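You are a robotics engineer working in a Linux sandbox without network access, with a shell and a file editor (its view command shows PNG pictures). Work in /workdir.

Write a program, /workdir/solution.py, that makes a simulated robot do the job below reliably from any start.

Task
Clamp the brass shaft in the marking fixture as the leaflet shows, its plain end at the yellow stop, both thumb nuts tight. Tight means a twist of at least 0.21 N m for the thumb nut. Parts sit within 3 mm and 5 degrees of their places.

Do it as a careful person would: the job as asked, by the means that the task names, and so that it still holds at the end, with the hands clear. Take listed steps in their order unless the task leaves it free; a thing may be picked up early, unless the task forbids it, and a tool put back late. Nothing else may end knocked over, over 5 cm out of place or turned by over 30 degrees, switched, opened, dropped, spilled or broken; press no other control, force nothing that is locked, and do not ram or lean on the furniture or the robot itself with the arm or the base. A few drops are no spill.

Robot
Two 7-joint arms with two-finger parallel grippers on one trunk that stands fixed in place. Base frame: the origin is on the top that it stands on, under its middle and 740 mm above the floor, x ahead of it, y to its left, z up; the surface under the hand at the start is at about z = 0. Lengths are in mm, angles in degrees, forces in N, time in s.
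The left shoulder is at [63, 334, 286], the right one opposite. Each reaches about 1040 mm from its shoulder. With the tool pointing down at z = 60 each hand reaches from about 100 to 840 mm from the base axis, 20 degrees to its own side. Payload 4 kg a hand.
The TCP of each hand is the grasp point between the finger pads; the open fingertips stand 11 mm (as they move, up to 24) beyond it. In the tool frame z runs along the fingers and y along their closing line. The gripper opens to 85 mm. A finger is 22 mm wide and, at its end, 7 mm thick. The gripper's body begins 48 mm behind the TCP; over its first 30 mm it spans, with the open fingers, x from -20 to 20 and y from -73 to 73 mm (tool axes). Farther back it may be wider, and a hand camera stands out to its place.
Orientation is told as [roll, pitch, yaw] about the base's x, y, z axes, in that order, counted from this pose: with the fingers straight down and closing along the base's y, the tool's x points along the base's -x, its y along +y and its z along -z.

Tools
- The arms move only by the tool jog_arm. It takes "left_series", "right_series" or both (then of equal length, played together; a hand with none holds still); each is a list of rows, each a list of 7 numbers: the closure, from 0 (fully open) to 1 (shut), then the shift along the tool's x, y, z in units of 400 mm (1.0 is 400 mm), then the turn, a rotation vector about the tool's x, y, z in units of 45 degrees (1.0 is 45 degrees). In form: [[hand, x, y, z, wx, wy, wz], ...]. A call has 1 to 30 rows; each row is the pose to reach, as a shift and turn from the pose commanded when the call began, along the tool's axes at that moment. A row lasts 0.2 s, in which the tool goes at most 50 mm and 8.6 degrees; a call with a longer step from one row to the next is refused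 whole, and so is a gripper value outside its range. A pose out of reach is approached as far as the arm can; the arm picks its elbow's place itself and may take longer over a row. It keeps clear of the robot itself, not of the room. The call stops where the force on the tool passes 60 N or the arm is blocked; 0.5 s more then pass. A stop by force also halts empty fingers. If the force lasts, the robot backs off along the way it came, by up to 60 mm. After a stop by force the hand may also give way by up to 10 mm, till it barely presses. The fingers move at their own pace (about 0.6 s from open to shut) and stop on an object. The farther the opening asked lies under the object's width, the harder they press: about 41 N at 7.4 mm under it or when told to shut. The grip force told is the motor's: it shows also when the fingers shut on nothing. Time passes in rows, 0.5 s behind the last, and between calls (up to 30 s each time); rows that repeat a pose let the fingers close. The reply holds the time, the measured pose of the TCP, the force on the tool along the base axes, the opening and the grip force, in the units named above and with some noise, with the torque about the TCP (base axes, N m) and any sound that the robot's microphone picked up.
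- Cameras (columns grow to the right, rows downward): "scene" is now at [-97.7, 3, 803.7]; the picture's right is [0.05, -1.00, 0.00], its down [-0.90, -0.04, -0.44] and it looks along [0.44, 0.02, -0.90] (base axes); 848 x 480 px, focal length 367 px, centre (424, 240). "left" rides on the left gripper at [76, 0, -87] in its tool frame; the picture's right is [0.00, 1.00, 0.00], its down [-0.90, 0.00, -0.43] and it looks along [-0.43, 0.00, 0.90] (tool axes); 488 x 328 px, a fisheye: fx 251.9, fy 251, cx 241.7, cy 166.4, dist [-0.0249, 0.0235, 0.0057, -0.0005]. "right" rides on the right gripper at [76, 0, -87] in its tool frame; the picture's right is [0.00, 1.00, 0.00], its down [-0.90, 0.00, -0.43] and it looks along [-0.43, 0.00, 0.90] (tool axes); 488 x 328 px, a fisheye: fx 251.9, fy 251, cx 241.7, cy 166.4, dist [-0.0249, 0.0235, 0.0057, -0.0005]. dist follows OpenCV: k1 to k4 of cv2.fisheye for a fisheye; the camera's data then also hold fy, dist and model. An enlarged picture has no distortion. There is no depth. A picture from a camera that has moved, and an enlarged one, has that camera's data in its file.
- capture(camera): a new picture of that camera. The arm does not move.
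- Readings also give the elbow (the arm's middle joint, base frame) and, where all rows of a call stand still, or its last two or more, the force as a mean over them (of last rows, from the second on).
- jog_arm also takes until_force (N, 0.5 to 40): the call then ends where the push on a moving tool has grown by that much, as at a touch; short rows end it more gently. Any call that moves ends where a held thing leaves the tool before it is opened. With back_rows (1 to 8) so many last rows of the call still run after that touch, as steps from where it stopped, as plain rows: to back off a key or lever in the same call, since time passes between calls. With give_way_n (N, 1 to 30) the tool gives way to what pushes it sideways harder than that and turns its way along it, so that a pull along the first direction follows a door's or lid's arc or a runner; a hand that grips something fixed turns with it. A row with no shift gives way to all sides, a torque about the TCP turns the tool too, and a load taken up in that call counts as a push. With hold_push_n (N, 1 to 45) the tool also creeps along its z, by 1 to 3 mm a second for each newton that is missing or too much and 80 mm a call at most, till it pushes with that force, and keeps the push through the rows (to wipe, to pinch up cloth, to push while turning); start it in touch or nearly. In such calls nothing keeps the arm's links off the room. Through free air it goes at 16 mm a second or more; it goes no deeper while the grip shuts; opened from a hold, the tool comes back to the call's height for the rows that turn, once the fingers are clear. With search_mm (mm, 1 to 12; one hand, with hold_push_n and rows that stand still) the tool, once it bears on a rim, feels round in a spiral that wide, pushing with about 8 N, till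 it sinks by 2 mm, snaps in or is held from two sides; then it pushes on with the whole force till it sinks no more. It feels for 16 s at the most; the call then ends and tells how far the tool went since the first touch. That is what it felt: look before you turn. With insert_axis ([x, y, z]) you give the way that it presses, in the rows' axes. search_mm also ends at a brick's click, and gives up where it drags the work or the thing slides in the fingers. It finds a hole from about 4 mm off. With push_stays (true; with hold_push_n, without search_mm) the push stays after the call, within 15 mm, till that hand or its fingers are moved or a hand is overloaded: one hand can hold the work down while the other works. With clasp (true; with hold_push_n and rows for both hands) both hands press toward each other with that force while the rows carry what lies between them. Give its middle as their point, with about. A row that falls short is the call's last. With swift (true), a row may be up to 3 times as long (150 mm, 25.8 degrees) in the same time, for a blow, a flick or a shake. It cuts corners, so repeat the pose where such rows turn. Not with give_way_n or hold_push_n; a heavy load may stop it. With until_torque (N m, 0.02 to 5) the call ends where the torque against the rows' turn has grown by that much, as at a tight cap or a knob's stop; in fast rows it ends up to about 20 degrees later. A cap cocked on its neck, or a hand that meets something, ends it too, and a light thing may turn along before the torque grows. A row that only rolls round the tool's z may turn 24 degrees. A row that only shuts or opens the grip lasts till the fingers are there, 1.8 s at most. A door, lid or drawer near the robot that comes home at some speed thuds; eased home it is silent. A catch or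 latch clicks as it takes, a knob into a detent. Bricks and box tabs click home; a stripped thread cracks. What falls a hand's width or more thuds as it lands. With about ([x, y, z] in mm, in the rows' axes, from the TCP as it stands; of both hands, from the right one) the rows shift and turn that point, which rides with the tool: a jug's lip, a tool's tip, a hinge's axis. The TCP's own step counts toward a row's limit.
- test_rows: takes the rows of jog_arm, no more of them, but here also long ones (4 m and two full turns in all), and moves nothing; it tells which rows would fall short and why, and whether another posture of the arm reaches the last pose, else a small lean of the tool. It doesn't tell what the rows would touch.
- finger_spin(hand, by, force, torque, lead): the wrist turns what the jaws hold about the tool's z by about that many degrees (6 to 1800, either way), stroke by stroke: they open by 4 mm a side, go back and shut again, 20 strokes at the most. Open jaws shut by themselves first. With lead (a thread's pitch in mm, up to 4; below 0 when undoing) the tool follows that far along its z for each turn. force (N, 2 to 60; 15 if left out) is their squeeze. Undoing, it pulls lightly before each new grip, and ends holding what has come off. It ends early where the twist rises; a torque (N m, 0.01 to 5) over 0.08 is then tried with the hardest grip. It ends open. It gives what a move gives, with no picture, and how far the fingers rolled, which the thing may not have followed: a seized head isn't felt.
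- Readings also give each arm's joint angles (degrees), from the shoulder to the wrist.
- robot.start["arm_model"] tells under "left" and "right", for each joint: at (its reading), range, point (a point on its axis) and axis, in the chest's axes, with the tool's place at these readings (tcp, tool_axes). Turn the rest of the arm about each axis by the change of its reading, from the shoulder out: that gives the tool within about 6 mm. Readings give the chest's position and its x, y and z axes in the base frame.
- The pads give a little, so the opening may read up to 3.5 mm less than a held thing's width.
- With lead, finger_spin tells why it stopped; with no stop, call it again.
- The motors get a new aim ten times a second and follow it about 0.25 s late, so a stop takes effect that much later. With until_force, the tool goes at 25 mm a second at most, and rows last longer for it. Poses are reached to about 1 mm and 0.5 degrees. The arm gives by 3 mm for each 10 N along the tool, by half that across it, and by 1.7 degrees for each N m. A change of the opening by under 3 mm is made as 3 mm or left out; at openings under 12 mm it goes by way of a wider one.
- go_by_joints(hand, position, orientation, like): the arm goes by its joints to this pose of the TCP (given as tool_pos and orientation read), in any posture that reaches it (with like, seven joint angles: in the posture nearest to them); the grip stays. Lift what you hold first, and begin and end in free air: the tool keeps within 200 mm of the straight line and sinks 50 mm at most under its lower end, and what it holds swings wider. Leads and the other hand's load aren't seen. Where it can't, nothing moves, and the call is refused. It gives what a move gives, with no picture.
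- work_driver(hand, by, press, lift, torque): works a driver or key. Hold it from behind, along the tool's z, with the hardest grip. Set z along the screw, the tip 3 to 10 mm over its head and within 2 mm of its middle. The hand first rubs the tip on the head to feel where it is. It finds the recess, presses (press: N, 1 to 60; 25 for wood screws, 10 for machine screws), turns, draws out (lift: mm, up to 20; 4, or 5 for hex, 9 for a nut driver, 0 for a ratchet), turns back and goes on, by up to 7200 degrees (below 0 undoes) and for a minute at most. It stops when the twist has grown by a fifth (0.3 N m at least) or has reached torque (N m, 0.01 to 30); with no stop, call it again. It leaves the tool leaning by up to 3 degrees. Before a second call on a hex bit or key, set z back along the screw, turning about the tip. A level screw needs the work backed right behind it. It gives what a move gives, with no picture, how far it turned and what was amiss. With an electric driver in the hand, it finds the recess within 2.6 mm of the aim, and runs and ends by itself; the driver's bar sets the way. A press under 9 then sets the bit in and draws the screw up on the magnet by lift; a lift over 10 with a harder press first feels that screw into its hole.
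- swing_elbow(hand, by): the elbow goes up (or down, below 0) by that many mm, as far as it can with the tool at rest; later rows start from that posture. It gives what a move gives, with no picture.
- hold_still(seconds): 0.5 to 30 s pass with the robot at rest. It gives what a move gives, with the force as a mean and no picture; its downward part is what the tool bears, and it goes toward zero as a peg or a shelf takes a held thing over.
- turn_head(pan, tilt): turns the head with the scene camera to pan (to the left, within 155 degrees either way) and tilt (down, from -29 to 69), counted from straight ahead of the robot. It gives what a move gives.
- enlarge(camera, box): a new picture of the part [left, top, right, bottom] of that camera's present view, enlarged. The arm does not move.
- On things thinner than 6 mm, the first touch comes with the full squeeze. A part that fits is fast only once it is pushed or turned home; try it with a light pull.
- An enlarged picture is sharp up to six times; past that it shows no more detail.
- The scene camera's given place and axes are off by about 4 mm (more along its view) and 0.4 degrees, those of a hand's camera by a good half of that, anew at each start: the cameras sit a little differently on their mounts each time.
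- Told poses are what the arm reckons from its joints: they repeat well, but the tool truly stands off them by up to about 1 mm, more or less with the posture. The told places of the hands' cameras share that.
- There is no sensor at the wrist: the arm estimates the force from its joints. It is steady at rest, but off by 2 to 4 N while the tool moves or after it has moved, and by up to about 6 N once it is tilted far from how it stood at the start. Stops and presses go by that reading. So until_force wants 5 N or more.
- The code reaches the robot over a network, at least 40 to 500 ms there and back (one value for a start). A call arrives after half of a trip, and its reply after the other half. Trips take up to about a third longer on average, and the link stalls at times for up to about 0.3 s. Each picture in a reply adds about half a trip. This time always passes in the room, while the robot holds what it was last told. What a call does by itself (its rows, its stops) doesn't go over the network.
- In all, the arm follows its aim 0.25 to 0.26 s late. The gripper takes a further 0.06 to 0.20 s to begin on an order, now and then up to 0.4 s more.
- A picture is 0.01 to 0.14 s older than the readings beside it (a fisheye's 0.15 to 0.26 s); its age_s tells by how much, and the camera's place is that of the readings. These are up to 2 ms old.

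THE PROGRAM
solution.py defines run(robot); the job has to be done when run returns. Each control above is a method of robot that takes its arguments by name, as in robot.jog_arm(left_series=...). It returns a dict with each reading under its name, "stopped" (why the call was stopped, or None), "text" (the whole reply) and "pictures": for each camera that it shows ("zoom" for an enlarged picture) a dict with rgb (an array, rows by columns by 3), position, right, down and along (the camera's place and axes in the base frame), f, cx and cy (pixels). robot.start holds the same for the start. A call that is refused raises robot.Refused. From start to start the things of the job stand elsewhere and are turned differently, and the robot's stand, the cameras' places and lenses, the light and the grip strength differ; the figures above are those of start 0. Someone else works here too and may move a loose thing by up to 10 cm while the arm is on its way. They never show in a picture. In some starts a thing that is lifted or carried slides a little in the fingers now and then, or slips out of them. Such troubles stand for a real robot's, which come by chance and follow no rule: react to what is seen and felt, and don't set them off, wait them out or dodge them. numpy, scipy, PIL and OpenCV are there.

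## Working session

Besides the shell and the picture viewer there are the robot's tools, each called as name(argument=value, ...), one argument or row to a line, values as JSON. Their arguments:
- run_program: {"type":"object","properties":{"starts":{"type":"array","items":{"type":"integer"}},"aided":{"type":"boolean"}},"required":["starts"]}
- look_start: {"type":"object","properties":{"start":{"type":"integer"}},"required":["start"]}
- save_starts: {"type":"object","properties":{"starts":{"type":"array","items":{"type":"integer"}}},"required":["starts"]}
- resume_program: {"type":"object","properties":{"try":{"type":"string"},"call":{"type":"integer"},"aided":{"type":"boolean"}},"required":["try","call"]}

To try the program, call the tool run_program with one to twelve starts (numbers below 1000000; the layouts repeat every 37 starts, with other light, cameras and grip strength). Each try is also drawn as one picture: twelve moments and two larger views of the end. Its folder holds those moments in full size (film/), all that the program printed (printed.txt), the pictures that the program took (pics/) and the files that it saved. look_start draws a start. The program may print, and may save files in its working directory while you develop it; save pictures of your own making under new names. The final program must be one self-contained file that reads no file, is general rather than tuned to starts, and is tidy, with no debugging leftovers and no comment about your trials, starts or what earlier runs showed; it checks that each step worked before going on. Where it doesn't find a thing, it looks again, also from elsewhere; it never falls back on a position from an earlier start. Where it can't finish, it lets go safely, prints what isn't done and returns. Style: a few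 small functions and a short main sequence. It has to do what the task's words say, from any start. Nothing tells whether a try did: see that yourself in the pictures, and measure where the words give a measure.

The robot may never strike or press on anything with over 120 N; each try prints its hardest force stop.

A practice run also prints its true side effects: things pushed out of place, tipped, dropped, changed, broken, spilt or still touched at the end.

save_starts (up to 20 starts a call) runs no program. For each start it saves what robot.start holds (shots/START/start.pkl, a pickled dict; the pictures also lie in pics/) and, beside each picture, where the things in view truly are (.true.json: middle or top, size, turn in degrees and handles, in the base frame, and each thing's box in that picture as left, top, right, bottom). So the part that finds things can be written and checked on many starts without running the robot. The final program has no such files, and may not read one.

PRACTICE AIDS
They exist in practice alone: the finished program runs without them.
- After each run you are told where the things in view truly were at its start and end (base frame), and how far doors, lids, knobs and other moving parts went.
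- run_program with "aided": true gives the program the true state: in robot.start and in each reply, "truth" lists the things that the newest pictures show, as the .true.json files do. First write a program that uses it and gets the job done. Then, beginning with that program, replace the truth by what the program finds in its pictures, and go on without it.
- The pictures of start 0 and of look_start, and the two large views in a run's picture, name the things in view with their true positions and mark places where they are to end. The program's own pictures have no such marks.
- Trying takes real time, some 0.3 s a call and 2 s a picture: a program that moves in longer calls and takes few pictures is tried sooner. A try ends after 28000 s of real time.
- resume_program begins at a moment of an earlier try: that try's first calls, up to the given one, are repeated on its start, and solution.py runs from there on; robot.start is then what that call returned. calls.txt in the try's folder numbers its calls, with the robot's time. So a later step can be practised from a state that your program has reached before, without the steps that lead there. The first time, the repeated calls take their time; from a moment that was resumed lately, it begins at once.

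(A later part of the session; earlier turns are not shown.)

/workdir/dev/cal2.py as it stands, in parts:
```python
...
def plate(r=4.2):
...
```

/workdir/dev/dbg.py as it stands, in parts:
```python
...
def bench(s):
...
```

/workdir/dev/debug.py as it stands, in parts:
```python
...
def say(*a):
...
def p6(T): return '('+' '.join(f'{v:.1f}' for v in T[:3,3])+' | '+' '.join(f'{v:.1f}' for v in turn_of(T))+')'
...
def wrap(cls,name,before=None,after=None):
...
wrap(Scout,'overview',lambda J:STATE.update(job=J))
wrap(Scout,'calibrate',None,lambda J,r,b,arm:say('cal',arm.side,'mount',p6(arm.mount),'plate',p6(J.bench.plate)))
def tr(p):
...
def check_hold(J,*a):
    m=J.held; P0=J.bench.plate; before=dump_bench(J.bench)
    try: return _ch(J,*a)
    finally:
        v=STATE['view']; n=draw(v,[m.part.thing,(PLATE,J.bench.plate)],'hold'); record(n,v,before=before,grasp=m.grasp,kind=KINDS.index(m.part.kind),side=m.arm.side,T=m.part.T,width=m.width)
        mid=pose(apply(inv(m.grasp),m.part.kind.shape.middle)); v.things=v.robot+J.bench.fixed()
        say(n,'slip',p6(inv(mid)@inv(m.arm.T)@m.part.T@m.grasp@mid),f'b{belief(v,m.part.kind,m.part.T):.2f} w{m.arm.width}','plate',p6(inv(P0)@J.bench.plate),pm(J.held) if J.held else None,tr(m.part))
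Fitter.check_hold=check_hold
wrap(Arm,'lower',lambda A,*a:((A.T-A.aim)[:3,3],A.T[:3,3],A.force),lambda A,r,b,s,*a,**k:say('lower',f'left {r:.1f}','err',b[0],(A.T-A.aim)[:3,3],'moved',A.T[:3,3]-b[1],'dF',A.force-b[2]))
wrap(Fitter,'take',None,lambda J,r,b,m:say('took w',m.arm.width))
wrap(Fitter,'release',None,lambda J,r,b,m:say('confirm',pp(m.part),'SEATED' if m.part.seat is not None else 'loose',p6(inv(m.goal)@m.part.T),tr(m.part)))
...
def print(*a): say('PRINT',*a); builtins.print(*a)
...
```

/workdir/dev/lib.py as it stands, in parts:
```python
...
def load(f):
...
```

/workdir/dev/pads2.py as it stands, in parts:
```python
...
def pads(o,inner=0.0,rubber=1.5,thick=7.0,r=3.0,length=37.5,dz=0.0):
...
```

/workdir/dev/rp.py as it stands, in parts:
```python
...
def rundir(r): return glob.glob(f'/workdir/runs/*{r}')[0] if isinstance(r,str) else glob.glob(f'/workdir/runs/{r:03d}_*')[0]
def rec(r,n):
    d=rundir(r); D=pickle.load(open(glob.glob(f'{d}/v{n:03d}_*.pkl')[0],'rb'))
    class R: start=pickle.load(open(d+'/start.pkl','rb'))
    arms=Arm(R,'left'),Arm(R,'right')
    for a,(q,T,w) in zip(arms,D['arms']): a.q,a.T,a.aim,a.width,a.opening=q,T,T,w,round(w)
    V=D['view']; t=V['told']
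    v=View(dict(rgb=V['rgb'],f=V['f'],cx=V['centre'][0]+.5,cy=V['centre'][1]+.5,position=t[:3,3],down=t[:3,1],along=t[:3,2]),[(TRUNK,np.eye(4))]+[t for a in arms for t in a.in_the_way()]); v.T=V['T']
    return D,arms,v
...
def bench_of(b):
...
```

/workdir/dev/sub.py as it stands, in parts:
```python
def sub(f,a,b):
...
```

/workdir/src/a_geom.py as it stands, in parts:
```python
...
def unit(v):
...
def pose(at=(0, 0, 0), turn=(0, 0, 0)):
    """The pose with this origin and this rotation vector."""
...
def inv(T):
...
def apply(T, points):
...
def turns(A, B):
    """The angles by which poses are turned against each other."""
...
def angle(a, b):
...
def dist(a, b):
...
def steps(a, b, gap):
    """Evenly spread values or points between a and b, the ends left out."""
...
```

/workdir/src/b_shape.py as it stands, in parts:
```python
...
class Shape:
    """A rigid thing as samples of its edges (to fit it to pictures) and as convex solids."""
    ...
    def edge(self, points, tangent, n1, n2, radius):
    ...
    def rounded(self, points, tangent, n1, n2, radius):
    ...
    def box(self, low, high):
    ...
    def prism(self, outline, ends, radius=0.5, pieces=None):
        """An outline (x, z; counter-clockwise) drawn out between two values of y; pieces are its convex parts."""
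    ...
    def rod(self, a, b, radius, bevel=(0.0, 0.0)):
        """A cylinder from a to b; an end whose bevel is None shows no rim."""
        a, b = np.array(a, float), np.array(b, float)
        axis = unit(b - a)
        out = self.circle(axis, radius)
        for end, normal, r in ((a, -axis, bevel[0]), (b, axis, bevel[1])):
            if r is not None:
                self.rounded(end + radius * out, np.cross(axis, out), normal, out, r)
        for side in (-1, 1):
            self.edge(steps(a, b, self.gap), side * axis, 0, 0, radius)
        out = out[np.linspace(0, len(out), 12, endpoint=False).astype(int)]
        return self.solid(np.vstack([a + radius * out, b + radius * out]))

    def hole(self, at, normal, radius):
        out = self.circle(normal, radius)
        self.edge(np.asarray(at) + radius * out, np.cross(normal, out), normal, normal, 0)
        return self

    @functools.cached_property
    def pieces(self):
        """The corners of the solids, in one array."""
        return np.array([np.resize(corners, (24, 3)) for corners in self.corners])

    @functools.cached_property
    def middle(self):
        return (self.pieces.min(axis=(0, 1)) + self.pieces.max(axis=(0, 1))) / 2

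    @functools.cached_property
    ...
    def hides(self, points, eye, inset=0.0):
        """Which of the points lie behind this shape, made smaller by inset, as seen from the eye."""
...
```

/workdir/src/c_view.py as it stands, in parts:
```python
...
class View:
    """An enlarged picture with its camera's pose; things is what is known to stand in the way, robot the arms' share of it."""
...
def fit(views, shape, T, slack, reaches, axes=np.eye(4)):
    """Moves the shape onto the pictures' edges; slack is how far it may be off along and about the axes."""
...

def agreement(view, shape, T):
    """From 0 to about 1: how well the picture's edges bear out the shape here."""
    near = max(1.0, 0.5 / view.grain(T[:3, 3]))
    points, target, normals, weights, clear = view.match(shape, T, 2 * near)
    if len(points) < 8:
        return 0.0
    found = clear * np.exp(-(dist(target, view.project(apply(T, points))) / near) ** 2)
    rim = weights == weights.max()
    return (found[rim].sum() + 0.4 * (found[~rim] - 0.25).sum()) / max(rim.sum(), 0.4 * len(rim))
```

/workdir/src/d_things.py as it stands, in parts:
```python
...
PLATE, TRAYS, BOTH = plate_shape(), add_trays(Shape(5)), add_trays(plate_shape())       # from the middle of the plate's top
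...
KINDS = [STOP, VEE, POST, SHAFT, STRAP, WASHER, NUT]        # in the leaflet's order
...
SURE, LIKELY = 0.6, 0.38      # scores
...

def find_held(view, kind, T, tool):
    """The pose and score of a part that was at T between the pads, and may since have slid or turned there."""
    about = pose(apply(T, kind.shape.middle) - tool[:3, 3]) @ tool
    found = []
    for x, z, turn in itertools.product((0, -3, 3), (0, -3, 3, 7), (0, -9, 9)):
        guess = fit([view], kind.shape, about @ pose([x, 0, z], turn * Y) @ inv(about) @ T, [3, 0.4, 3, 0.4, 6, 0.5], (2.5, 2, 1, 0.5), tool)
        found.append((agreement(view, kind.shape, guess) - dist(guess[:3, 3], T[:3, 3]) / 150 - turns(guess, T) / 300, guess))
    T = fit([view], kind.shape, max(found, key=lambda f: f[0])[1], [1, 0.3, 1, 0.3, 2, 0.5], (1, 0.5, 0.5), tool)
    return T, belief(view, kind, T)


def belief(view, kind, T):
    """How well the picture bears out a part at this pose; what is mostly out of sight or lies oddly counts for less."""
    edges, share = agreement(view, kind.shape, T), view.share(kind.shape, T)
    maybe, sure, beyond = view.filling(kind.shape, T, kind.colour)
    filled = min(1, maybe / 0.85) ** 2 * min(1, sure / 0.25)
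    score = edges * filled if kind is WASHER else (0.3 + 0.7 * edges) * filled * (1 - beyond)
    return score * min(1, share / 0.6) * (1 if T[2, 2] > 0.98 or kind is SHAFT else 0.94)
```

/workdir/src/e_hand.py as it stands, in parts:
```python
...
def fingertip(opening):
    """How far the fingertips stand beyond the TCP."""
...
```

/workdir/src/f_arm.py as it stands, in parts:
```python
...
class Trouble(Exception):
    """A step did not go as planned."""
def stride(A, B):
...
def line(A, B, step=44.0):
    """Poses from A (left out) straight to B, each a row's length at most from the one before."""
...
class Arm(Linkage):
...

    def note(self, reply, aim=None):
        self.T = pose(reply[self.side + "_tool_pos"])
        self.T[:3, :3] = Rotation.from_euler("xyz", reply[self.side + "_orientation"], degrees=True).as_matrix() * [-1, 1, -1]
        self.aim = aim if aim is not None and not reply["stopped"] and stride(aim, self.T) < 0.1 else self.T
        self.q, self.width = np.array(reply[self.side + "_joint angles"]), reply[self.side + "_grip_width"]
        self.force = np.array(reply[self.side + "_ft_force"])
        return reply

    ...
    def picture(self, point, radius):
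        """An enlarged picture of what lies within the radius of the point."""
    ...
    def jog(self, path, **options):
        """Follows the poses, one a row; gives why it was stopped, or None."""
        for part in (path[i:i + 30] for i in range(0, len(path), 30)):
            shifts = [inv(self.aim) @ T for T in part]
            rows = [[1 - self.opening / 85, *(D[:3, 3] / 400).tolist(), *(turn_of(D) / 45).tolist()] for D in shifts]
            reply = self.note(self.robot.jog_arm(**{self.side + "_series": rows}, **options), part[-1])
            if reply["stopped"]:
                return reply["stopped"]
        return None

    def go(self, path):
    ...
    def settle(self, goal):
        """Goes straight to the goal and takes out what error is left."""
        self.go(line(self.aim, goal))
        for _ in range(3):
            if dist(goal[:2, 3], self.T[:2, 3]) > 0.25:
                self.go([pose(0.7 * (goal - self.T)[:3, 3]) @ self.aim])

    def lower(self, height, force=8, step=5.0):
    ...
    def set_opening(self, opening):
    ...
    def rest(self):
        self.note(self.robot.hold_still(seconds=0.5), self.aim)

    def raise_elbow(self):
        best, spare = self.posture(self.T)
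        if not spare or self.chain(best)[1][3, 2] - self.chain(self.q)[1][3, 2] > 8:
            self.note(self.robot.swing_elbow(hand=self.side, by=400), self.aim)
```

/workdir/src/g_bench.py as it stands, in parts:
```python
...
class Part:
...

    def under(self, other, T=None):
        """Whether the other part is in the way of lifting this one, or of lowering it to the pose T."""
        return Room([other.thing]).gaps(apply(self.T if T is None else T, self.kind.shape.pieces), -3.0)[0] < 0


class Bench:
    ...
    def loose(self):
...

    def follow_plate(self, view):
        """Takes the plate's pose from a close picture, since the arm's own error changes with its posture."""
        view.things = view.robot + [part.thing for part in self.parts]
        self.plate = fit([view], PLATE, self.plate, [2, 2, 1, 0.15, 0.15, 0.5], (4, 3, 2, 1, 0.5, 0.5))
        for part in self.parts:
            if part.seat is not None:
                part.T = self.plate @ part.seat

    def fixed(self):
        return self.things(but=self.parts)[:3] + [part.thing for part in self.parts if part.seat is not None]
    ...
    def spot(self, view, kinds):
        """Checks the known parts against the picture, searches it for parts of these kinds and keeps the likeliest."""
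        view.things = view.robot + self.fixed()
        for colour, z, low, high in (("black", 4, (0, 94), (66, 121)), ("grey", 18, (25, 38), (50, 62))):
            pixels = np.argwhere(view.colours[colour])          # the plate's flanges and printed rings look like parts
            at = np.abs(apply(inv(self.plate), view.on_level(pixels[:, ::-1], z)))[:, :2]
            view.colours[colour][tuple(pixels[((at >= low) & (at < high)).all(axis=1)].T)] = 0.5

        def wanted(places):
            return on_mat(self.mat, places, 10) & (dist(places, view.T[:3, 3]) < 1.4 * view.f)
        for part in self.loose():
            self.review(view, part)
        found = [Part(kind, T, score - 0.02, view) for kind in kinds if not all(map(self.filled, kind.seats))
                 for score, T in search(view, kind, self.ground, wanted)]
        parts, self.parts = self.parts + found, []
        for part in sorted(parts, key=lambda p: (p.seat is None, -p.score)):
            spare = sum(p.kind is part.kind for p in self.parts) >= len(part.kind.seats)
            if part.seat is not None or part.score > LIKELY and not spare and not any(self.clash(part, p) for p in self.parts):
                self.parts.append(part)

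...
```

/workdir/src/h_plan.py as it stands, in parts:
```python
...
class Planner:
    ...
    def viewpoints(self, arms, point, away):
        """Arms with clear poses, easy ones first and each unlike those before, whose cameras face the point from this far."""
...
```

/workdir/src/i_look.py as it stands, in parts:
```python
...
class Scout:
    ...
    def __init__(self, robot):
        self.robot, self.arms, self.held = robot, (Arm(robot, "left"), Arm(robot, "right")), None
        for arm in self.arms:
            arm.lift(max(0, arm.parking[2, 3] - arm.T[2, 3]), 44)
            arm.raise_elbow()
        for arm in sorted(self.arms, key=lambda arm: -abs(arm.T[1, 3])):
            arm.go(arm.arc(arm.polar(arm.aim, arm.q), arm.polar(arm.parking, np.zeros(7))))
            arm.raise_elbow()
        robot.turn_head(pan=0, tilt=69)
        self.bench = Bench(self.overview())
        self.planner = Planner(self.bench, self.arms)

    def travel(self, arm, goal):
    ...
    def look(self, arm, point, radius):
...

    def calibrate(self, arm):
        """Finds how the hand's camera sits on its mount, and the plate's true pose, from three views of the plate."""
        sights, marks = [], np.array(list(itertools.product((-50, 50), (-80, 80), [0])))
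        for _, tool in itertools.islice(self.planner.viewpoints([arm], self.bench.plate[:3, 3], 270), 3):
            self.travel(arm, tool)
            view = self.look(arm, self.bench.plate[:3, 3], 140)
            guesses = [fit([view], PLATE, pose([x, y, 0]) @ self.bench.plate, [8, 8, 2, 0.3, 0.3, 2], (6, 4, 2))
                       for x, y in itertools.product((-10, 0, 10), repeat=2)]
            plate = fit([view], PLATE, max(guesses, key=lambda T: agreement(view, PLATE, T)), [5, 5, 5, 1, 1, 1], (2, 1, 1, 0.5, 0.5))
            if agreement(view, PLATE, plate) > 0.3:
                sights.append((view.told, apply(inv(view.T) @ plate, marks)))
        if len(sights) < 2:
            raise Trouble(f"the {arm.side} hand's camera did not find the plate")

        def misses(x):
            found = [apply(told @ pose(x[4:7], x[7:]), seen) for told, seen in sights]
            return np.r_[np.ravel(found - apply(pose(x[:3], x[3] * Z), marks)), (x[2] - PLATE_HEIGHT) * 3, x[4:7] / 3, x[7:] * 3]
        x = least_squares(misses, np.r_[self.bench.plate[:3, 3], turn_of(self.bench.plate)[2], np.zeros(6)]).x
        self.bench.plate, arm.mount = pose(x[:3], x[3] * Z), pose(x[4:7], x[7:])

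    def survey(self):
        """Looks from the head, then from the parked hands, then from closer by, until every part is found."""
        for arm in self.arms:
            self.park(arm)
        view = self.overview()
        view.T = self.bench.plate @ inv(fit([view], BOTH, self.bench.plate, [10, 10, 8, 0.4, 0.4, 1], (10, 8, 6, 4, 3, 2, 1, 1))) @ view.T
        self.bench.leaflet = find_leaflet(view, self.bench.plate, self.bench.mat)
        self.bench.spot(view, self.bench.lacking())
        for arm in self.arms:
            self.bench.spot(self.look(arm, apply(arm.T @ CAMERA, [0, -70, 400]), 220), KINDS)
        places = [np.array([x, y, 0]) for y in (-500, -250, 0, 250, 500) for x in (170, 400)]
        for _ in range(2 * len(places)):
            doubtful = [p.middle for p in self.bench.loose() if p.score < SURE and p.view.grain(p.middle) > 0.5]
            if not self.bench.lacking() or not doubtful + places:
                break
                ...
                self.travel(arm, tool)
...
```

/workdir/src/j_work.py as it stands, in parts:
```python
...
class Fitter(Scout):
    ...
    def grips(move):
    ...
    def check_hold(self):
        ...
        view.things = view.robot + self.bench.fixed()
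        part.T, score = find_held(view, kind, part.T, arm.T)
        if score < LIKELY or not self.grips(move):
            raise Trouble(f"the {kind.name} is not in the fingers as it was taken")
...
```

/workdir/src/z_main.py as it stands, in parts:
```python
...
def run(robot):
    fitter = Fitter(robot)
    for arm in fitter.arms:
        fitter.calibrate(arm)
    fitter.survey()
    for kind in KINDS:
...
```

View /tmp/m.jpg

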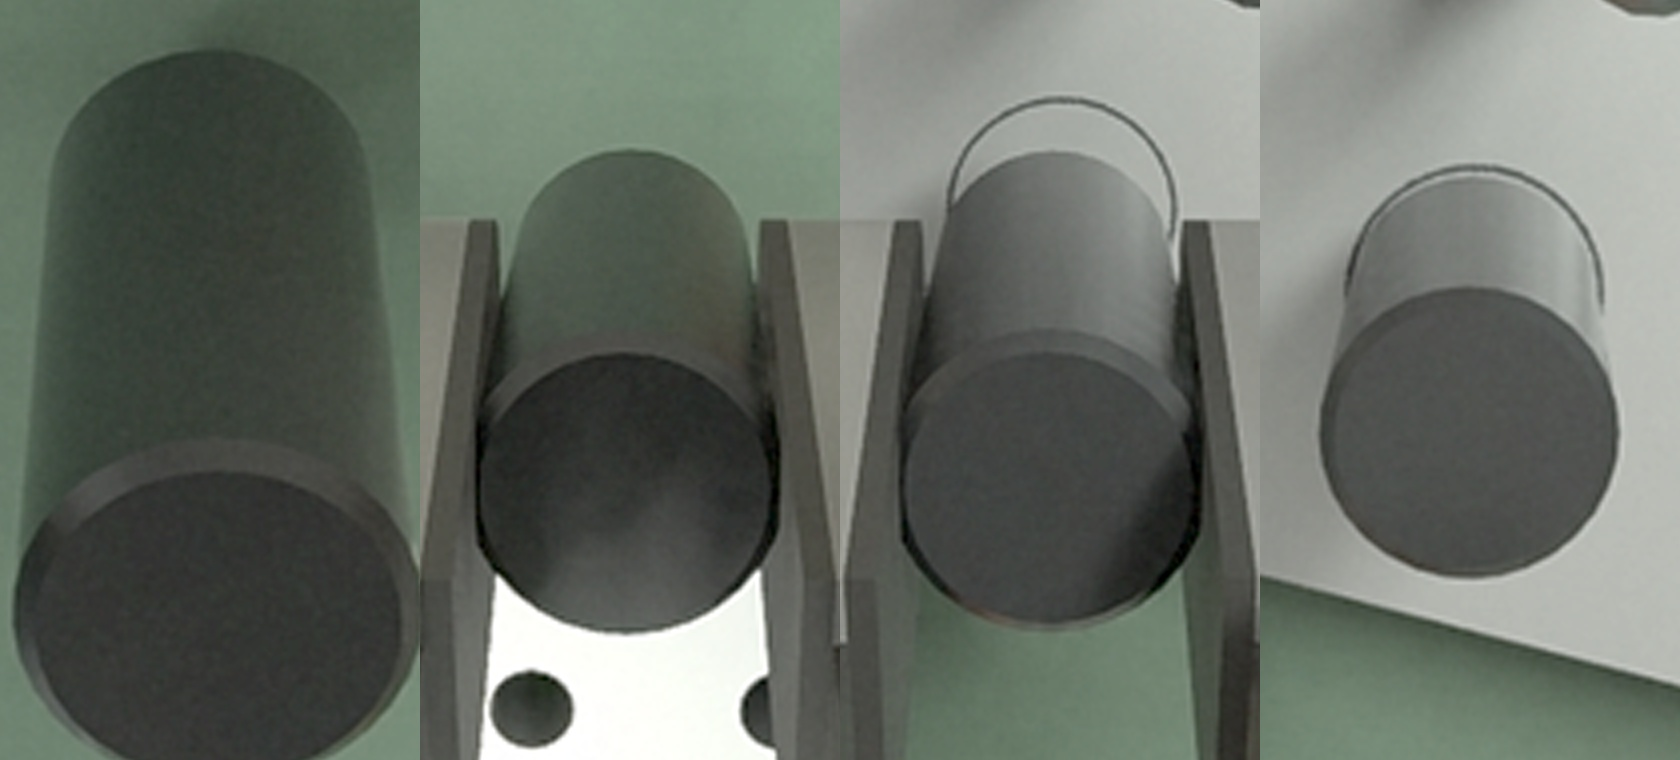

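```bash
cd /workdir && dev/py - <<'E'
from sub import sub
import re
f='src/b_shape.py'
sub(f,'''        """A cylinder from a to b; an end whose bevel is None shows no rim."""''','''        """A cylinder from a to b with chamfered ends; an end whose bevel is None shows no rim."""''')
sub(f,'''            if r is not None:
                self.rounded(end + radius * out, np.cross(axis, out), normal, out, r)
''','''            slope = unit(normal + out) if r else out
            if r is not None:
                self.edge(end + (radius - r) * out, np.cross(axis, out), normal, slope, 0)
            if r:
                self.edge(end + radius * out - r * normal, np.cross(axis, out), slope, out, 0)
''')
sub(f,"np.cross(normal, out), normal, normal, 0)","np.cross(normal, out), normal, -normal if rim else normal, 0)") if 0 else None
f='src/c_view.py'
sub(f,'''def agreement(view''','''def best_fit(view, shape, T, shifts, slack, reaches, axes=np.eye(4)):
    """The best of the fits that begin from T shifted along and about the axes; of like ones, the nearest."""
    about = pose(apply(T, shape.middle) - axes[:3, 3]) @ axes
    fits = [fit([view], shape, about @ pose(s[:3], s[3:]) @ inv(about) @ T, slack, reaches, axes) for s in itertools.product(*shifts)]
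    best = max(fits, key=lambda F: agreement(view, shape, F) - dist(F[:3, 3], T[:3, 3]) / 200 - turns(F, T) / 300)
    return fit([view], shape, best, slack, (1, 0.5, 0.5), axes)


def agreement(view''')
f='src/d_things.py'
s=open(f).read(); i=s.index('def find_held'); j=s.index('def belief'); open(f,'w').write(s[:i]+s[j:])
f='src/e_hand.py'
sub(f,'''@functools.cache
def palm(''','''def pads(opening):
    """The two finger pads, exactly enough to gauge a camera on them."""
    shape, y, z = Shape(1), opening / 2 + 0.1, fingertip(opening)
    corner = [(6 + 5 * np.cos(a), z - 5 + 5 * np.sin(a)) for a in np.radians(range(0, 91, 15))]
    for s in (-1, 1):
        shape.prism([(-11, z - 37.5), (11, z - 37.5)] + corner + [(-x, h) for x, h in corner[::-1]], sorted((s * y, s * (y + 6.6))), 0)
        shape.edge(steps([11, s * (y + 1.6), z - 37.5], [11, s * (y + 1.6), z - 5], 1), Z, X, X, 0)
        shape.box([-13, s * (y + 1.6), z - 60], [9, s * (y + 14), z - 20])
    return shape


@functools.cache
def palm(''')
s=open(f).read().replace("def pads(opening)","def pad_shape(opening)"); open(f,'w').write(s)
f='src/g_bench.py'
sub(f,'''    def follow_plate(self, view):''','''    def follow_plate(self, view, doubt=3.5):''')
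sub(f,'''        self.plate = fit([view], PLATE, self.plate, [2, 2, 1, 0.15, 0.15, 0.5], (4, 3, 2, 1, 0.5, 0.5))
''','''        plate = best_fit(view, PLATE, self.plate, [(0, -doubt, doubt)] * 2 + [[0]] * 4, [doubt, doubt, 2, 0.15, 0.15, 1], (doubt, 3, 2, 1))
        if agreement(view, PLATE, plate) < 0.25:
            return False
        self.plate = plate
''')
sub(f,'''                part.T = self.plate @ part.seat
''','''                part.T = self.plate @ part.seat
        return True
''')
s=open(f).read(); i=s.index('            if part.seat is not None or part.score > LIKELY'); s=s[:i]+'''            double = any(part.behind(other) or other.behind(part) for other in self.loose())
            if part.seat is not None or part.score > LIKELY and not spare and not double:
                self.parts.append(part)


'''; open(f,'w').write(s)
sub(f,'''    def under(self''','''    def behind(self, other):
        """Whether the other part, of a like colour, would have hidden this one in its picture."""
        if self.kind.colour != other.kind.colour and {self.kind.colour, other.kind.colour} != {"grey", "black"}:
            return False
        return other.kind.shape.hides(apply(inv(other.T), [self.middle]), apply(inv(other.T), self.view.T[:3, 3]), -1.0)[0]

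    def under(self''')
# ---- no separate aim
f='src/f_arm.py'
sub(f,"def note(self, reply, aim=None):","def note(self, reply):")
sub(f,'''        self.aim = aim if aim is not None and not reply["stopped"] and stride(aim, self.T) < 0.1 else self.T
''','')
sub(f,", **options), part[-1])",", **options))")
sub(f,"hold_still(seconds=0.5), self.aim)","hold_still(seconds=0.5))")
sub(f,"by=400), self.aim)","by=400))")
sub(f,'''        self.go(line(self.aim, goal))
        for _ in range(3):
            if dist(goal[:2, 3], self.T[:2, 3]) > 0.25:
                self.go([pose(0.7 * (goal - self.T)[:3, 3]) @ self.aim])
''','''        for _ in range(4):
            if dist(goal[:2, 3], self.T[:2, 3]) > 0.3 or stride(self.T, goal) > 0.07:
                self.go(line(self.T, goal))
''')
f='src/i_look.py'
s=open(f).read(); i=s.index('    def calibrate('); j=s.index('    def survey(')
s=s[:i]+'''    def gauge(self, arm):
        """Finds how the hand's camera sits on its mount, from where it shows the finger pads."""
        for opening in (70, 60, 50):
            arm.set_opening(opening)
            view, shape = View(arm.picture(arm.T[:3, 3], opening / 2 + 25), []), pad_shape(arm.width)
            T = best_fit(view, shape, arm.T, [range(-6, 7, 2)] * 2 + [[0]] * 4, [3, 3, 3, 0.1, 0.1, 0.1], (2, 1.5, 1, 0.5), arm.T)
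            if agreement(view, shape, T) > 0.5:
                arm.mount = inv(view.T) @ arm.T @ inv(T) @ view.T
                return arm.set_opening(85)
        raise Trouble(f"the {arm.side} hand's camera could not be gauged")

    def measure_plate(self):
        for arm, tool in itertools.islice(self.planner.viewpoints(self.arms, self.bench.plate[:3, 3], 240), 3):
            self.travel(arm, tool)
            if self.bench.follow_plate(self.look(arm, self.bench.plate[:3, 3], 130), 9):
                return
        raise Trouble("the plate could not be made out")

'''+s[j:]
open(f,'w').write(s)
sub(f,'''            arm.raise_elbow()
        robot.turn_head''','''            arm.raise_elbow()
            self.gauge(arm)
        robot.turn_head''')
f='src/j_work.py'
sub(f,'''        part.T, score = find_held(view, kind, part.T, arm.T)
        if score < LIKELY or not self.grips(move):''','''        slips = [(0, -3, 3), [0], (0, -3, 3, 7), [0], (0, -9, 9), [0]]
        part.T = best_fit(view, kind.shape, part.T, slips, [2, 0.6, 3, 0.4, 5, 0.6], (2.5, 2, 1, 0.5), arm.T)
        if agreement(view, kind.shape, part.T) < 0.35 or not self.grips(move):''')
sub('src/z_main.py','''    for arm in fitter.arms:
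        fitter.calibrate(arm)
''','''    fitter.measure_plate()
''')
import glob
for f in glob.glob('src/*.py'):
    s=open(f).read(); open(f,'w').write(s.replace('.aim','.T'))
f='dev/debug.py'
sub(f,"wrap(Scout,'calibrate',None,lambda J,r,b,arm:say('cal',arm.side,'mount',p6(arm.mount),'plate',p6(J.bench.plate)))",
"wrap(Scout,'gauge',None,lambda J,r,b,arm:say('cal',arm.side,'mount',p6(arm.mount)))\nwrap(Scout,'measure_plate',None,lambda J,r,b:say('plate',p6(J.bench.plate)))")
sub(f,"((A.T-A.aim)[:3,3],A.T[:3,3],A.force)","(0,A.T[:3,3],A.force)")
sub(f,"'err',b[0],(A.T-A.aim)[:3,3],","")
sub(f,"b{belief(v,m.part.kind,m.part.T):.2f}","a{agreement(v,m.part.kind.shape,m.part.T):.2f}")
sub(f,"wrap(Fitter,'take'","wrap(Arm,'settle',lambda A,g:STATE['calls'],lambda A,r,b,g:say('settle',STATE['calls']-b,(A.T-g)[:3,3],f'{turns(A.T,g):.1f}'))\nwrap(Fitter,'take'")
sub('dev/rp.py',"a.q,a.T,a.aim,a.width,a.opening=q,T,T,w,round(w)","a.q,a.T,a.width,a.opening=q,T,w,round(w)")
E
dev/build.sh "src/z_main.py dev/debug.py"; cd dev; cat > hold1.py <<'E'
from rp import *
for r in sys.argv[2:]:
  for f in sorted(glob.glob(rundir(r)+'/v*_hold.pkl')):
    n=int(f.split('/v')[-1][:3]); k=KINDS[pickle.load(open(f,'rb'))['kind']]
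    if k.name.split()[-1]!=sys.argv[1]: continue
    D,arms,v=rec(r,n); a=arms[D['side']=='right']; B=bench_of(D['before'])
    v.things=v.robot+B.fixed(); T0=a.T@inv(D['grasp'])
    T=best_fit(v,k.shape,T0,[(0,-3,3),[0],(0,-3,3,7),[0],(0,-9,9),[0]],[2,0.6,3,0.4,5,0.6],(2.5,2,1,0.5),a.T); m=apply(T,k.shape.middle)
    t=min([t for t in D['truth'] if k.name.split()[-1] in t['name']],key=lambda t:dist(t['centre'],m))
    print(r,n,'err in tool',((m-t['centre'])@a.T[:3,:3]).round(1),f"tilt {angle(T[:3,2],Z):.1f}/{t['tilt']} a{agreement(v,k.shape,T):.2f}")
E
./py hold1.py post 015_start0 015_start7
```

```text
1453 solution.py
015_start0 24 err in tool [-0.1 -1.3 -0. ] tilt 0.3/0 a0.48
015_start0 31 err in tool [-0.8 -0.7 -1.6] tilt 0.5/1 a0.79
015_start0 32 err in tool [0.6 0.6 0.5] tilt 2.5/2 a0.86
015_start0 33 err in tool [ 1.  -0.3  0.7] tilt 1.2/1 a0.91
015_start7 35 err in tool [ 0.5  1.8 -0. ] tilt 0.4/0 a0.64
015_start7 51 err in tool [-1.2  1.1  1.6] tilt 5.1/0 a0.82
015_start7 52 err in tool [-1.7  0.8  2.5] tilt 1.6/7 a0.76
015_start7 58 err in tool [ 1.   1.9 -0.8] tilt 0.2/0 a0.57
015_start7 64 err in tool [ 1.  -0.2 -1. ] tilt 0.5/0 a0.79
015_start7 65 err in tool [ 1.1  0.1 -1.1] tilt 2.7/3 a0.92
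015_start7 72 err in tool [ 0.6 -0.5 -0.1] tilt 90.7/90 a0.82
015_start7 73 err in tool [-2.  -2.8  0.3] tilt 0.7/2 a0.82
015_start7 74 err in tool [-0.2 -1.2 -1.5] tilt 0.7/2 a0.47
015_start7 75 err in tool [-4.6 -2.3  7.1] tilt 7.2/2 a0.65
015_start7 84 err in tool [-0.4 -1.2 -1.8] tilt 89.8/90 a0.46
015_start7 85 err in tool [-1.7 -0.9  5. ] tilt 0.8/2 a0.59
```

run_program(
  starts=[0,7,15,22],
  aided=true,
)

```text
start 0: the program ran to its end; ended at 1450 s after 766 calls; force stops 0; side effects: none; picture: runs/017_start0/film.png
truly, at the start (base frame, mm): end stop middle [171.0, 252.0, 26.0], turned -96.0 degrees; turned brass shaft middle [422.0, -191.0, 13.0], turned -11.0 degrees; vee block middle [440.0, 423.0, 21.0], turned -107.0 degrees; heel post middle [401.0, 84.0, 27.0], turned 159.0 degrees; clamp strap middle [172.0, -291.0, 8.0], turned 52.0 degrees; thick washer middle [308.0, -83.0, 9.0], turned -80.0 degrees; vee block middle [127.0, 182.0, 21.0], turned -139.0 degrees; heel post middle [459.0, 216.0, 27.0], turned 153.0 degrees; clamp strap middle [434.0, 17.0, 8.0], turned -33.0 degrees; thick washer middle [265.0, -119.0, 9.0], turned -88.0 degrees; thumb nut middle [317.0, -190.0, 14.0], turned 104.0 degrees; thumb nut middle [304.0, -300.0, 8.0], turned -134.0 degrees; leaflet middle [601.0, 118.0, 133.0], turned -93.0 degrees
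truly, at the end (base frame, mm): end stop middle [280.0, 20.0, 33.0], turned -90.0 degrees; turned brass shaft middle [280.0, 105.0, 49.0], turned -90.0 degrees; vee block middle [280.0, 45.0, 28.0], turned 90.0 degrees; heel post middle [343.0, 145.0, 34.0], turned 158.0 degrees; clamp strap middle [312.0, 145.0, 67.0], turned 90.0 degrees; thick washer middle [295.0, -71.0, 9.0], turned -74.0 degrees; vee block middle [280.0, 145.0, 28.0], turned 90.0 degrees; heel post middle [343.0, 45.0, 34.0], turned 125.0 degrees; clamp strap middle [311.0, 44.0, 68.0], turned -90.0 degrees; thick washer middle [265.0, -119.0, 9.0], turned -88.0 degrees; thumb nut middle [140.0, -98.0, 8.0], turned 105.0 degrees; thumb nut middle [304.0, -300.0, 8.0], turned -134.0 degrees
Trying again: the left arm found no clear path.
Trying again: the left arm found no clear path.
Trying again: the left arm found no clear path.
Trying again: the left arm found no clear path.
Trying again: the strap did not go down to its place.
Trying again: the fingers did not close squarely on the washer.
Trying again: the fingers did not close squarely on the washer.
Trying again: the fingers did not close squarely on the washer.
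Trying again: the fingers did not close squarely on the washer.
Trying again: the fingers did not close squarely on the washer.
Trying again: the fingers did not close squarely on the washer.
CRASH ^
  File "solution.py", line 1376, in run
    fill(fitter, kind, seat, robot.Refused)
    ~~~~^^^^^^^^^^^^^^^^^^^^^^^^^^^^^^^^^^^
  File "solution.py", line 1367, in fill
    raise Trouble(f"the {kind.name} could not be put in its place")
<run_path>.Trouble: the washer could not be put in its place

start 7: the program ran to its end; ended at 639 s after 336 calls; force stops 0; side effects: none; picture: runs/017_start7/film.png
truly, at the start (base frame, mm): end stop middle [160.0, -227.0, 26.0], turned -73.0 degrees; turned brass shaft middle [359.0, -438.0, 18.0], turned 23.0 degrees; vee block middle [439.0, 8.0, 21.0], turned 160.0 degrees; heel post middle [141.0, 151.0, 27.0], turned -172.0 degrees; clamp strap middle [461.0, -538.0, 8.0], turned -95.0 degrees; thick washer middle [270.0, -371.0, 9.0], turned -86.0 degrees; vee block middle [416.0, -131.0, 21.0], turned -104.0 degrees; heel post middle [203.0, -3.0, 27.0], turned -117.0 degrees; clamp strap middle [395.0, -611.0, 8.0], turned 49.0 degrees; thick washer middle [255.0, -452.0, 13.0], turned -83.0 degrees; thumb nut middle [274.0, -521.0, 14.0], turned -172.0 degrees; thumb nut middle [242.0, -588.0, 8.0], turned -7.0 degrees; leaflet middle [594.0, -215.0, 133.0], turned -93.0 degrees
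truly, at the end (base frame, mm): end stop middle [280.0, -280.0, 33.0], turned -90.0 degrees; turned brass shaft middle [359.0, -438.0, 18.0], turned 23.0 degrees; vee block middle [280.0, -255.0, 28.0], turned 90.0 degrees; heel post middle [141.0, 151.0, 27.0], turned -172.0 degrees; clamp strap middle [461.0, -538.0, 8.0], turned -95.0 degrees; thick washer middle [270.0, -371.0, 9.0], turned -86.0 degrees; vee block middle [280.0, -155.0, 28.0], turned -90.0 degrees; heel post middle [342.0, -255.0, 34.0], turned -117.0 degrees; clamp strap middle [395.0, -611.0, 8.0], turned 49.0 degrees; thick washer middle [255.0, -452.0, 13.0], turned -83.0 degrees; thumb nut middle [274.0, -521.0, 14.0], turned -172.0 degrees; thumb nut middle [242.0, -588.0, 8.0], turned -7.0 degrees; leaflet middle [594.0, -215.0, 133.0], turned -93.0 degrees
CRASH  File "solution.py", line 1376, in run
    fill(fitter, kind, seat, robot.Refused)
    ~~~~^^^^^^^^^^^^^^^^^^^^^^^^^^^^^^^^^^^
  File "solution.py", line 1367, in fill
    raise Trouble(f"the {kind.name} could not be put in its place")
<run_path>.Trouble: the heel post could not be put in its place

start 15: the program ran to its end; ended at 242 s after 145 calls; force stops 0; side effects: none; picture: runs/017_start15/film.png
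truly, at the start (base frame, mm): end stop middle [126.0, 7.0, 26.0], turned -165.0 degrees; turned brass shaft middle [275.0, -213.0, 23.0], turned -90.0 degrees; vee block middle [372.0, 339.0, 21.0], turned -154.0 degrees; heel post middle [122.0, 89.0, 27.0], turned 93.0 degrees; clamp strap middle [369.0, -155.0, 8.0], turned -5.0 degrees; thick washer middle [214.0, -149.0, 9.0], turned -94.0 degrees; vee block middle [16.0, 211.0, 21.0], turned 70.0 degrees; heel post middle [169.0, -90.0, 27.0], turned 111.0 degrees; clamp strap middle [447.0, -242.0, 8.0], turned -110.0 degrees; thick washer middle [205.0, -187.0, 18.0], turned -90.0 degrees; thumb nut middle [123.0, -217.0, 8.0], turned -150.0 degrees; thumb nut middle [141.0, -300.0, 8.0], turned -172.0 degrees; leaflet middle [508.0, 75.0, 133.0], turned -91.0 degrees
truly, at the end (base frame, mm): end stop middle [230.0, -30.0, 33.0], turned 90.0 degrees; turned brass shaft middle [275.0, -213.0, 23.0], turned -90.0 degrees; vee block middle [230.0, -5.0, 28.0], turned -90.0 degrees; heel post middle [122.0, 89.0, 27.0], turned 93.0 degrees; clamp strap middle [369.0, -155.0, 8.0], turned -5.0 degrees; thick washer middle [214.0, -149.0, 9.0], turned -94.0 degrees; vee block middle [16.0, 211.0, 21.0], turned 70.0 degrees; heel post middle [169.0, -90.0, 27.0], turned 111.0 degrees; clamp strap middle [447.0, -242.0, 8.0], turned -110.0 degrees; thick washer middle [205.0, -187.0, 18.0], turned -90.0 degrees; thumb nut middle [123.0, -217.0, 8.0], turned -150.0 degrees; thumb nut middle [141.0, -300.0, 8.0], turned -172.0 degrees
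Trying again: the right arm found no clear path.
Trying again: the right arm found no clear path.
Trying again: the right arm found no clear path.
Trying again: the right arm found no clear path.
Trying again: the right arm found no clear path.
Trying again: the right arm found no clear path.
Trying again: the right arm found no clear path.
CRASH  File "solution.py", line 1376, in run
    fill(fitter, kind, seat, robot.Refused)
    ~~~~^^^^^^^^^^^^^^^^^^^^^^^^^^^^^^^^^^^
  File "solution.py", line 1367, in fill
    raise Trouble(f"the {kind.name} could not be put in its place")
<run_path>.Trouble: the vee block could not be put in its place

start 22: the program ran to its end; ended at 914 s after 473 calls; force stops 0; side effects: none; picture: runs/017_start22/film.png
truly, at the start (base frame, mm): end stop middle [176.0, 37.0, 26.0], turned -43.0 degrees; turned brass shaft middle [326.0, -223.0, 22.0], turned 95.0 degrees; vee block middle [158.0, 232.0, 21.0], turned -3.0 degrees; heel post middle [425.0, 60.0, 27.0], turned 138.0 degrees; clamp strap middle [386.0, -297.0, 8.0], turned -3.0 degrees; thick washer middle [284.0, -79.0, 9.0], turned -65.0 degrees; vee block middle [414.0, 3.0, 21.0], turned -153.0 degrees; heel post middle [432.0, 249.0, 27.0], turned 157.0 degrees; clamp strap middle [532.0, -209.0, 8.0], turned -60.0 degrees; thick washer middle [259.0, -153.0, 13.0], turned -88.0 degrees; thumb nut middle [170.0, -114.0, 8.0], turned 103.0 degrees; thumb nut middle [205.0, -281.0, 8.0], turned -127.0 degrees; leaflet middle [603.0, 93.0, 133.0], turned -87.0 degrees
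truly, at the end (base frame, mm): end stop middle [280.0, 20.0, 33.0], turned -90.0 degrees; turned brass shaft middle [279.0, 86.0, 58.0], turned 89.0 degrees; vee block middle [280.0, 45.0, 28.0], turned 90.0 degrees; heel post middle [343.0, 45.0, 34.0], turned 138.0 degrees; clamp strap middle [386.0, -297.0, 8.0], turned -3.0 degrees; thick washer middle [284.0, -79.0, 9.0], turned -65.0 degrees; vee block middle [280.0, 145.0, 28.0], turned -91.0 degrees; heel post middle [343.0, 145.0, 34.0], turned 128.0 degrees; clamp strap middle [532.0, -209.0, 8.0], turned -60.0 degrees; thick washer middle [259.0, -153.0, 13.0], turned -88.0 degrees; thumb nut middle [170.0, -114.0, 8.0], turned 103.0 degrees; thumb nut middle [205.0, -281.0, 8.0], turned -127.0 degrees
Trying again: the shaft did not go down to its place.
Trying again: the shaft has shifted too far in the fingers.
Trying again: no way was found to bring the shaft to its place.
Trying again: no way was found to bring the shaft to its place.
Trying again: no way was found to bring the shaft to its place.
Trying again: no way was found to bring the shaft to its place.
Trying again: no way was found to bring the shaft to its place.
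CRASH ^^
  File "solution.py", line 1376, in run
    fill(fitter, kind, seat, robot.Refused)
    ~~~~^^^^^^^^^^^^^^^^^^^^^^^^^^^^^^^^^^^
  File "solution.py", line 1367, in fill
    raise Trouble(f"the {kind.name} could not be put in its place")
<run_path>.Trouble: the shaft could not be put in its place
```

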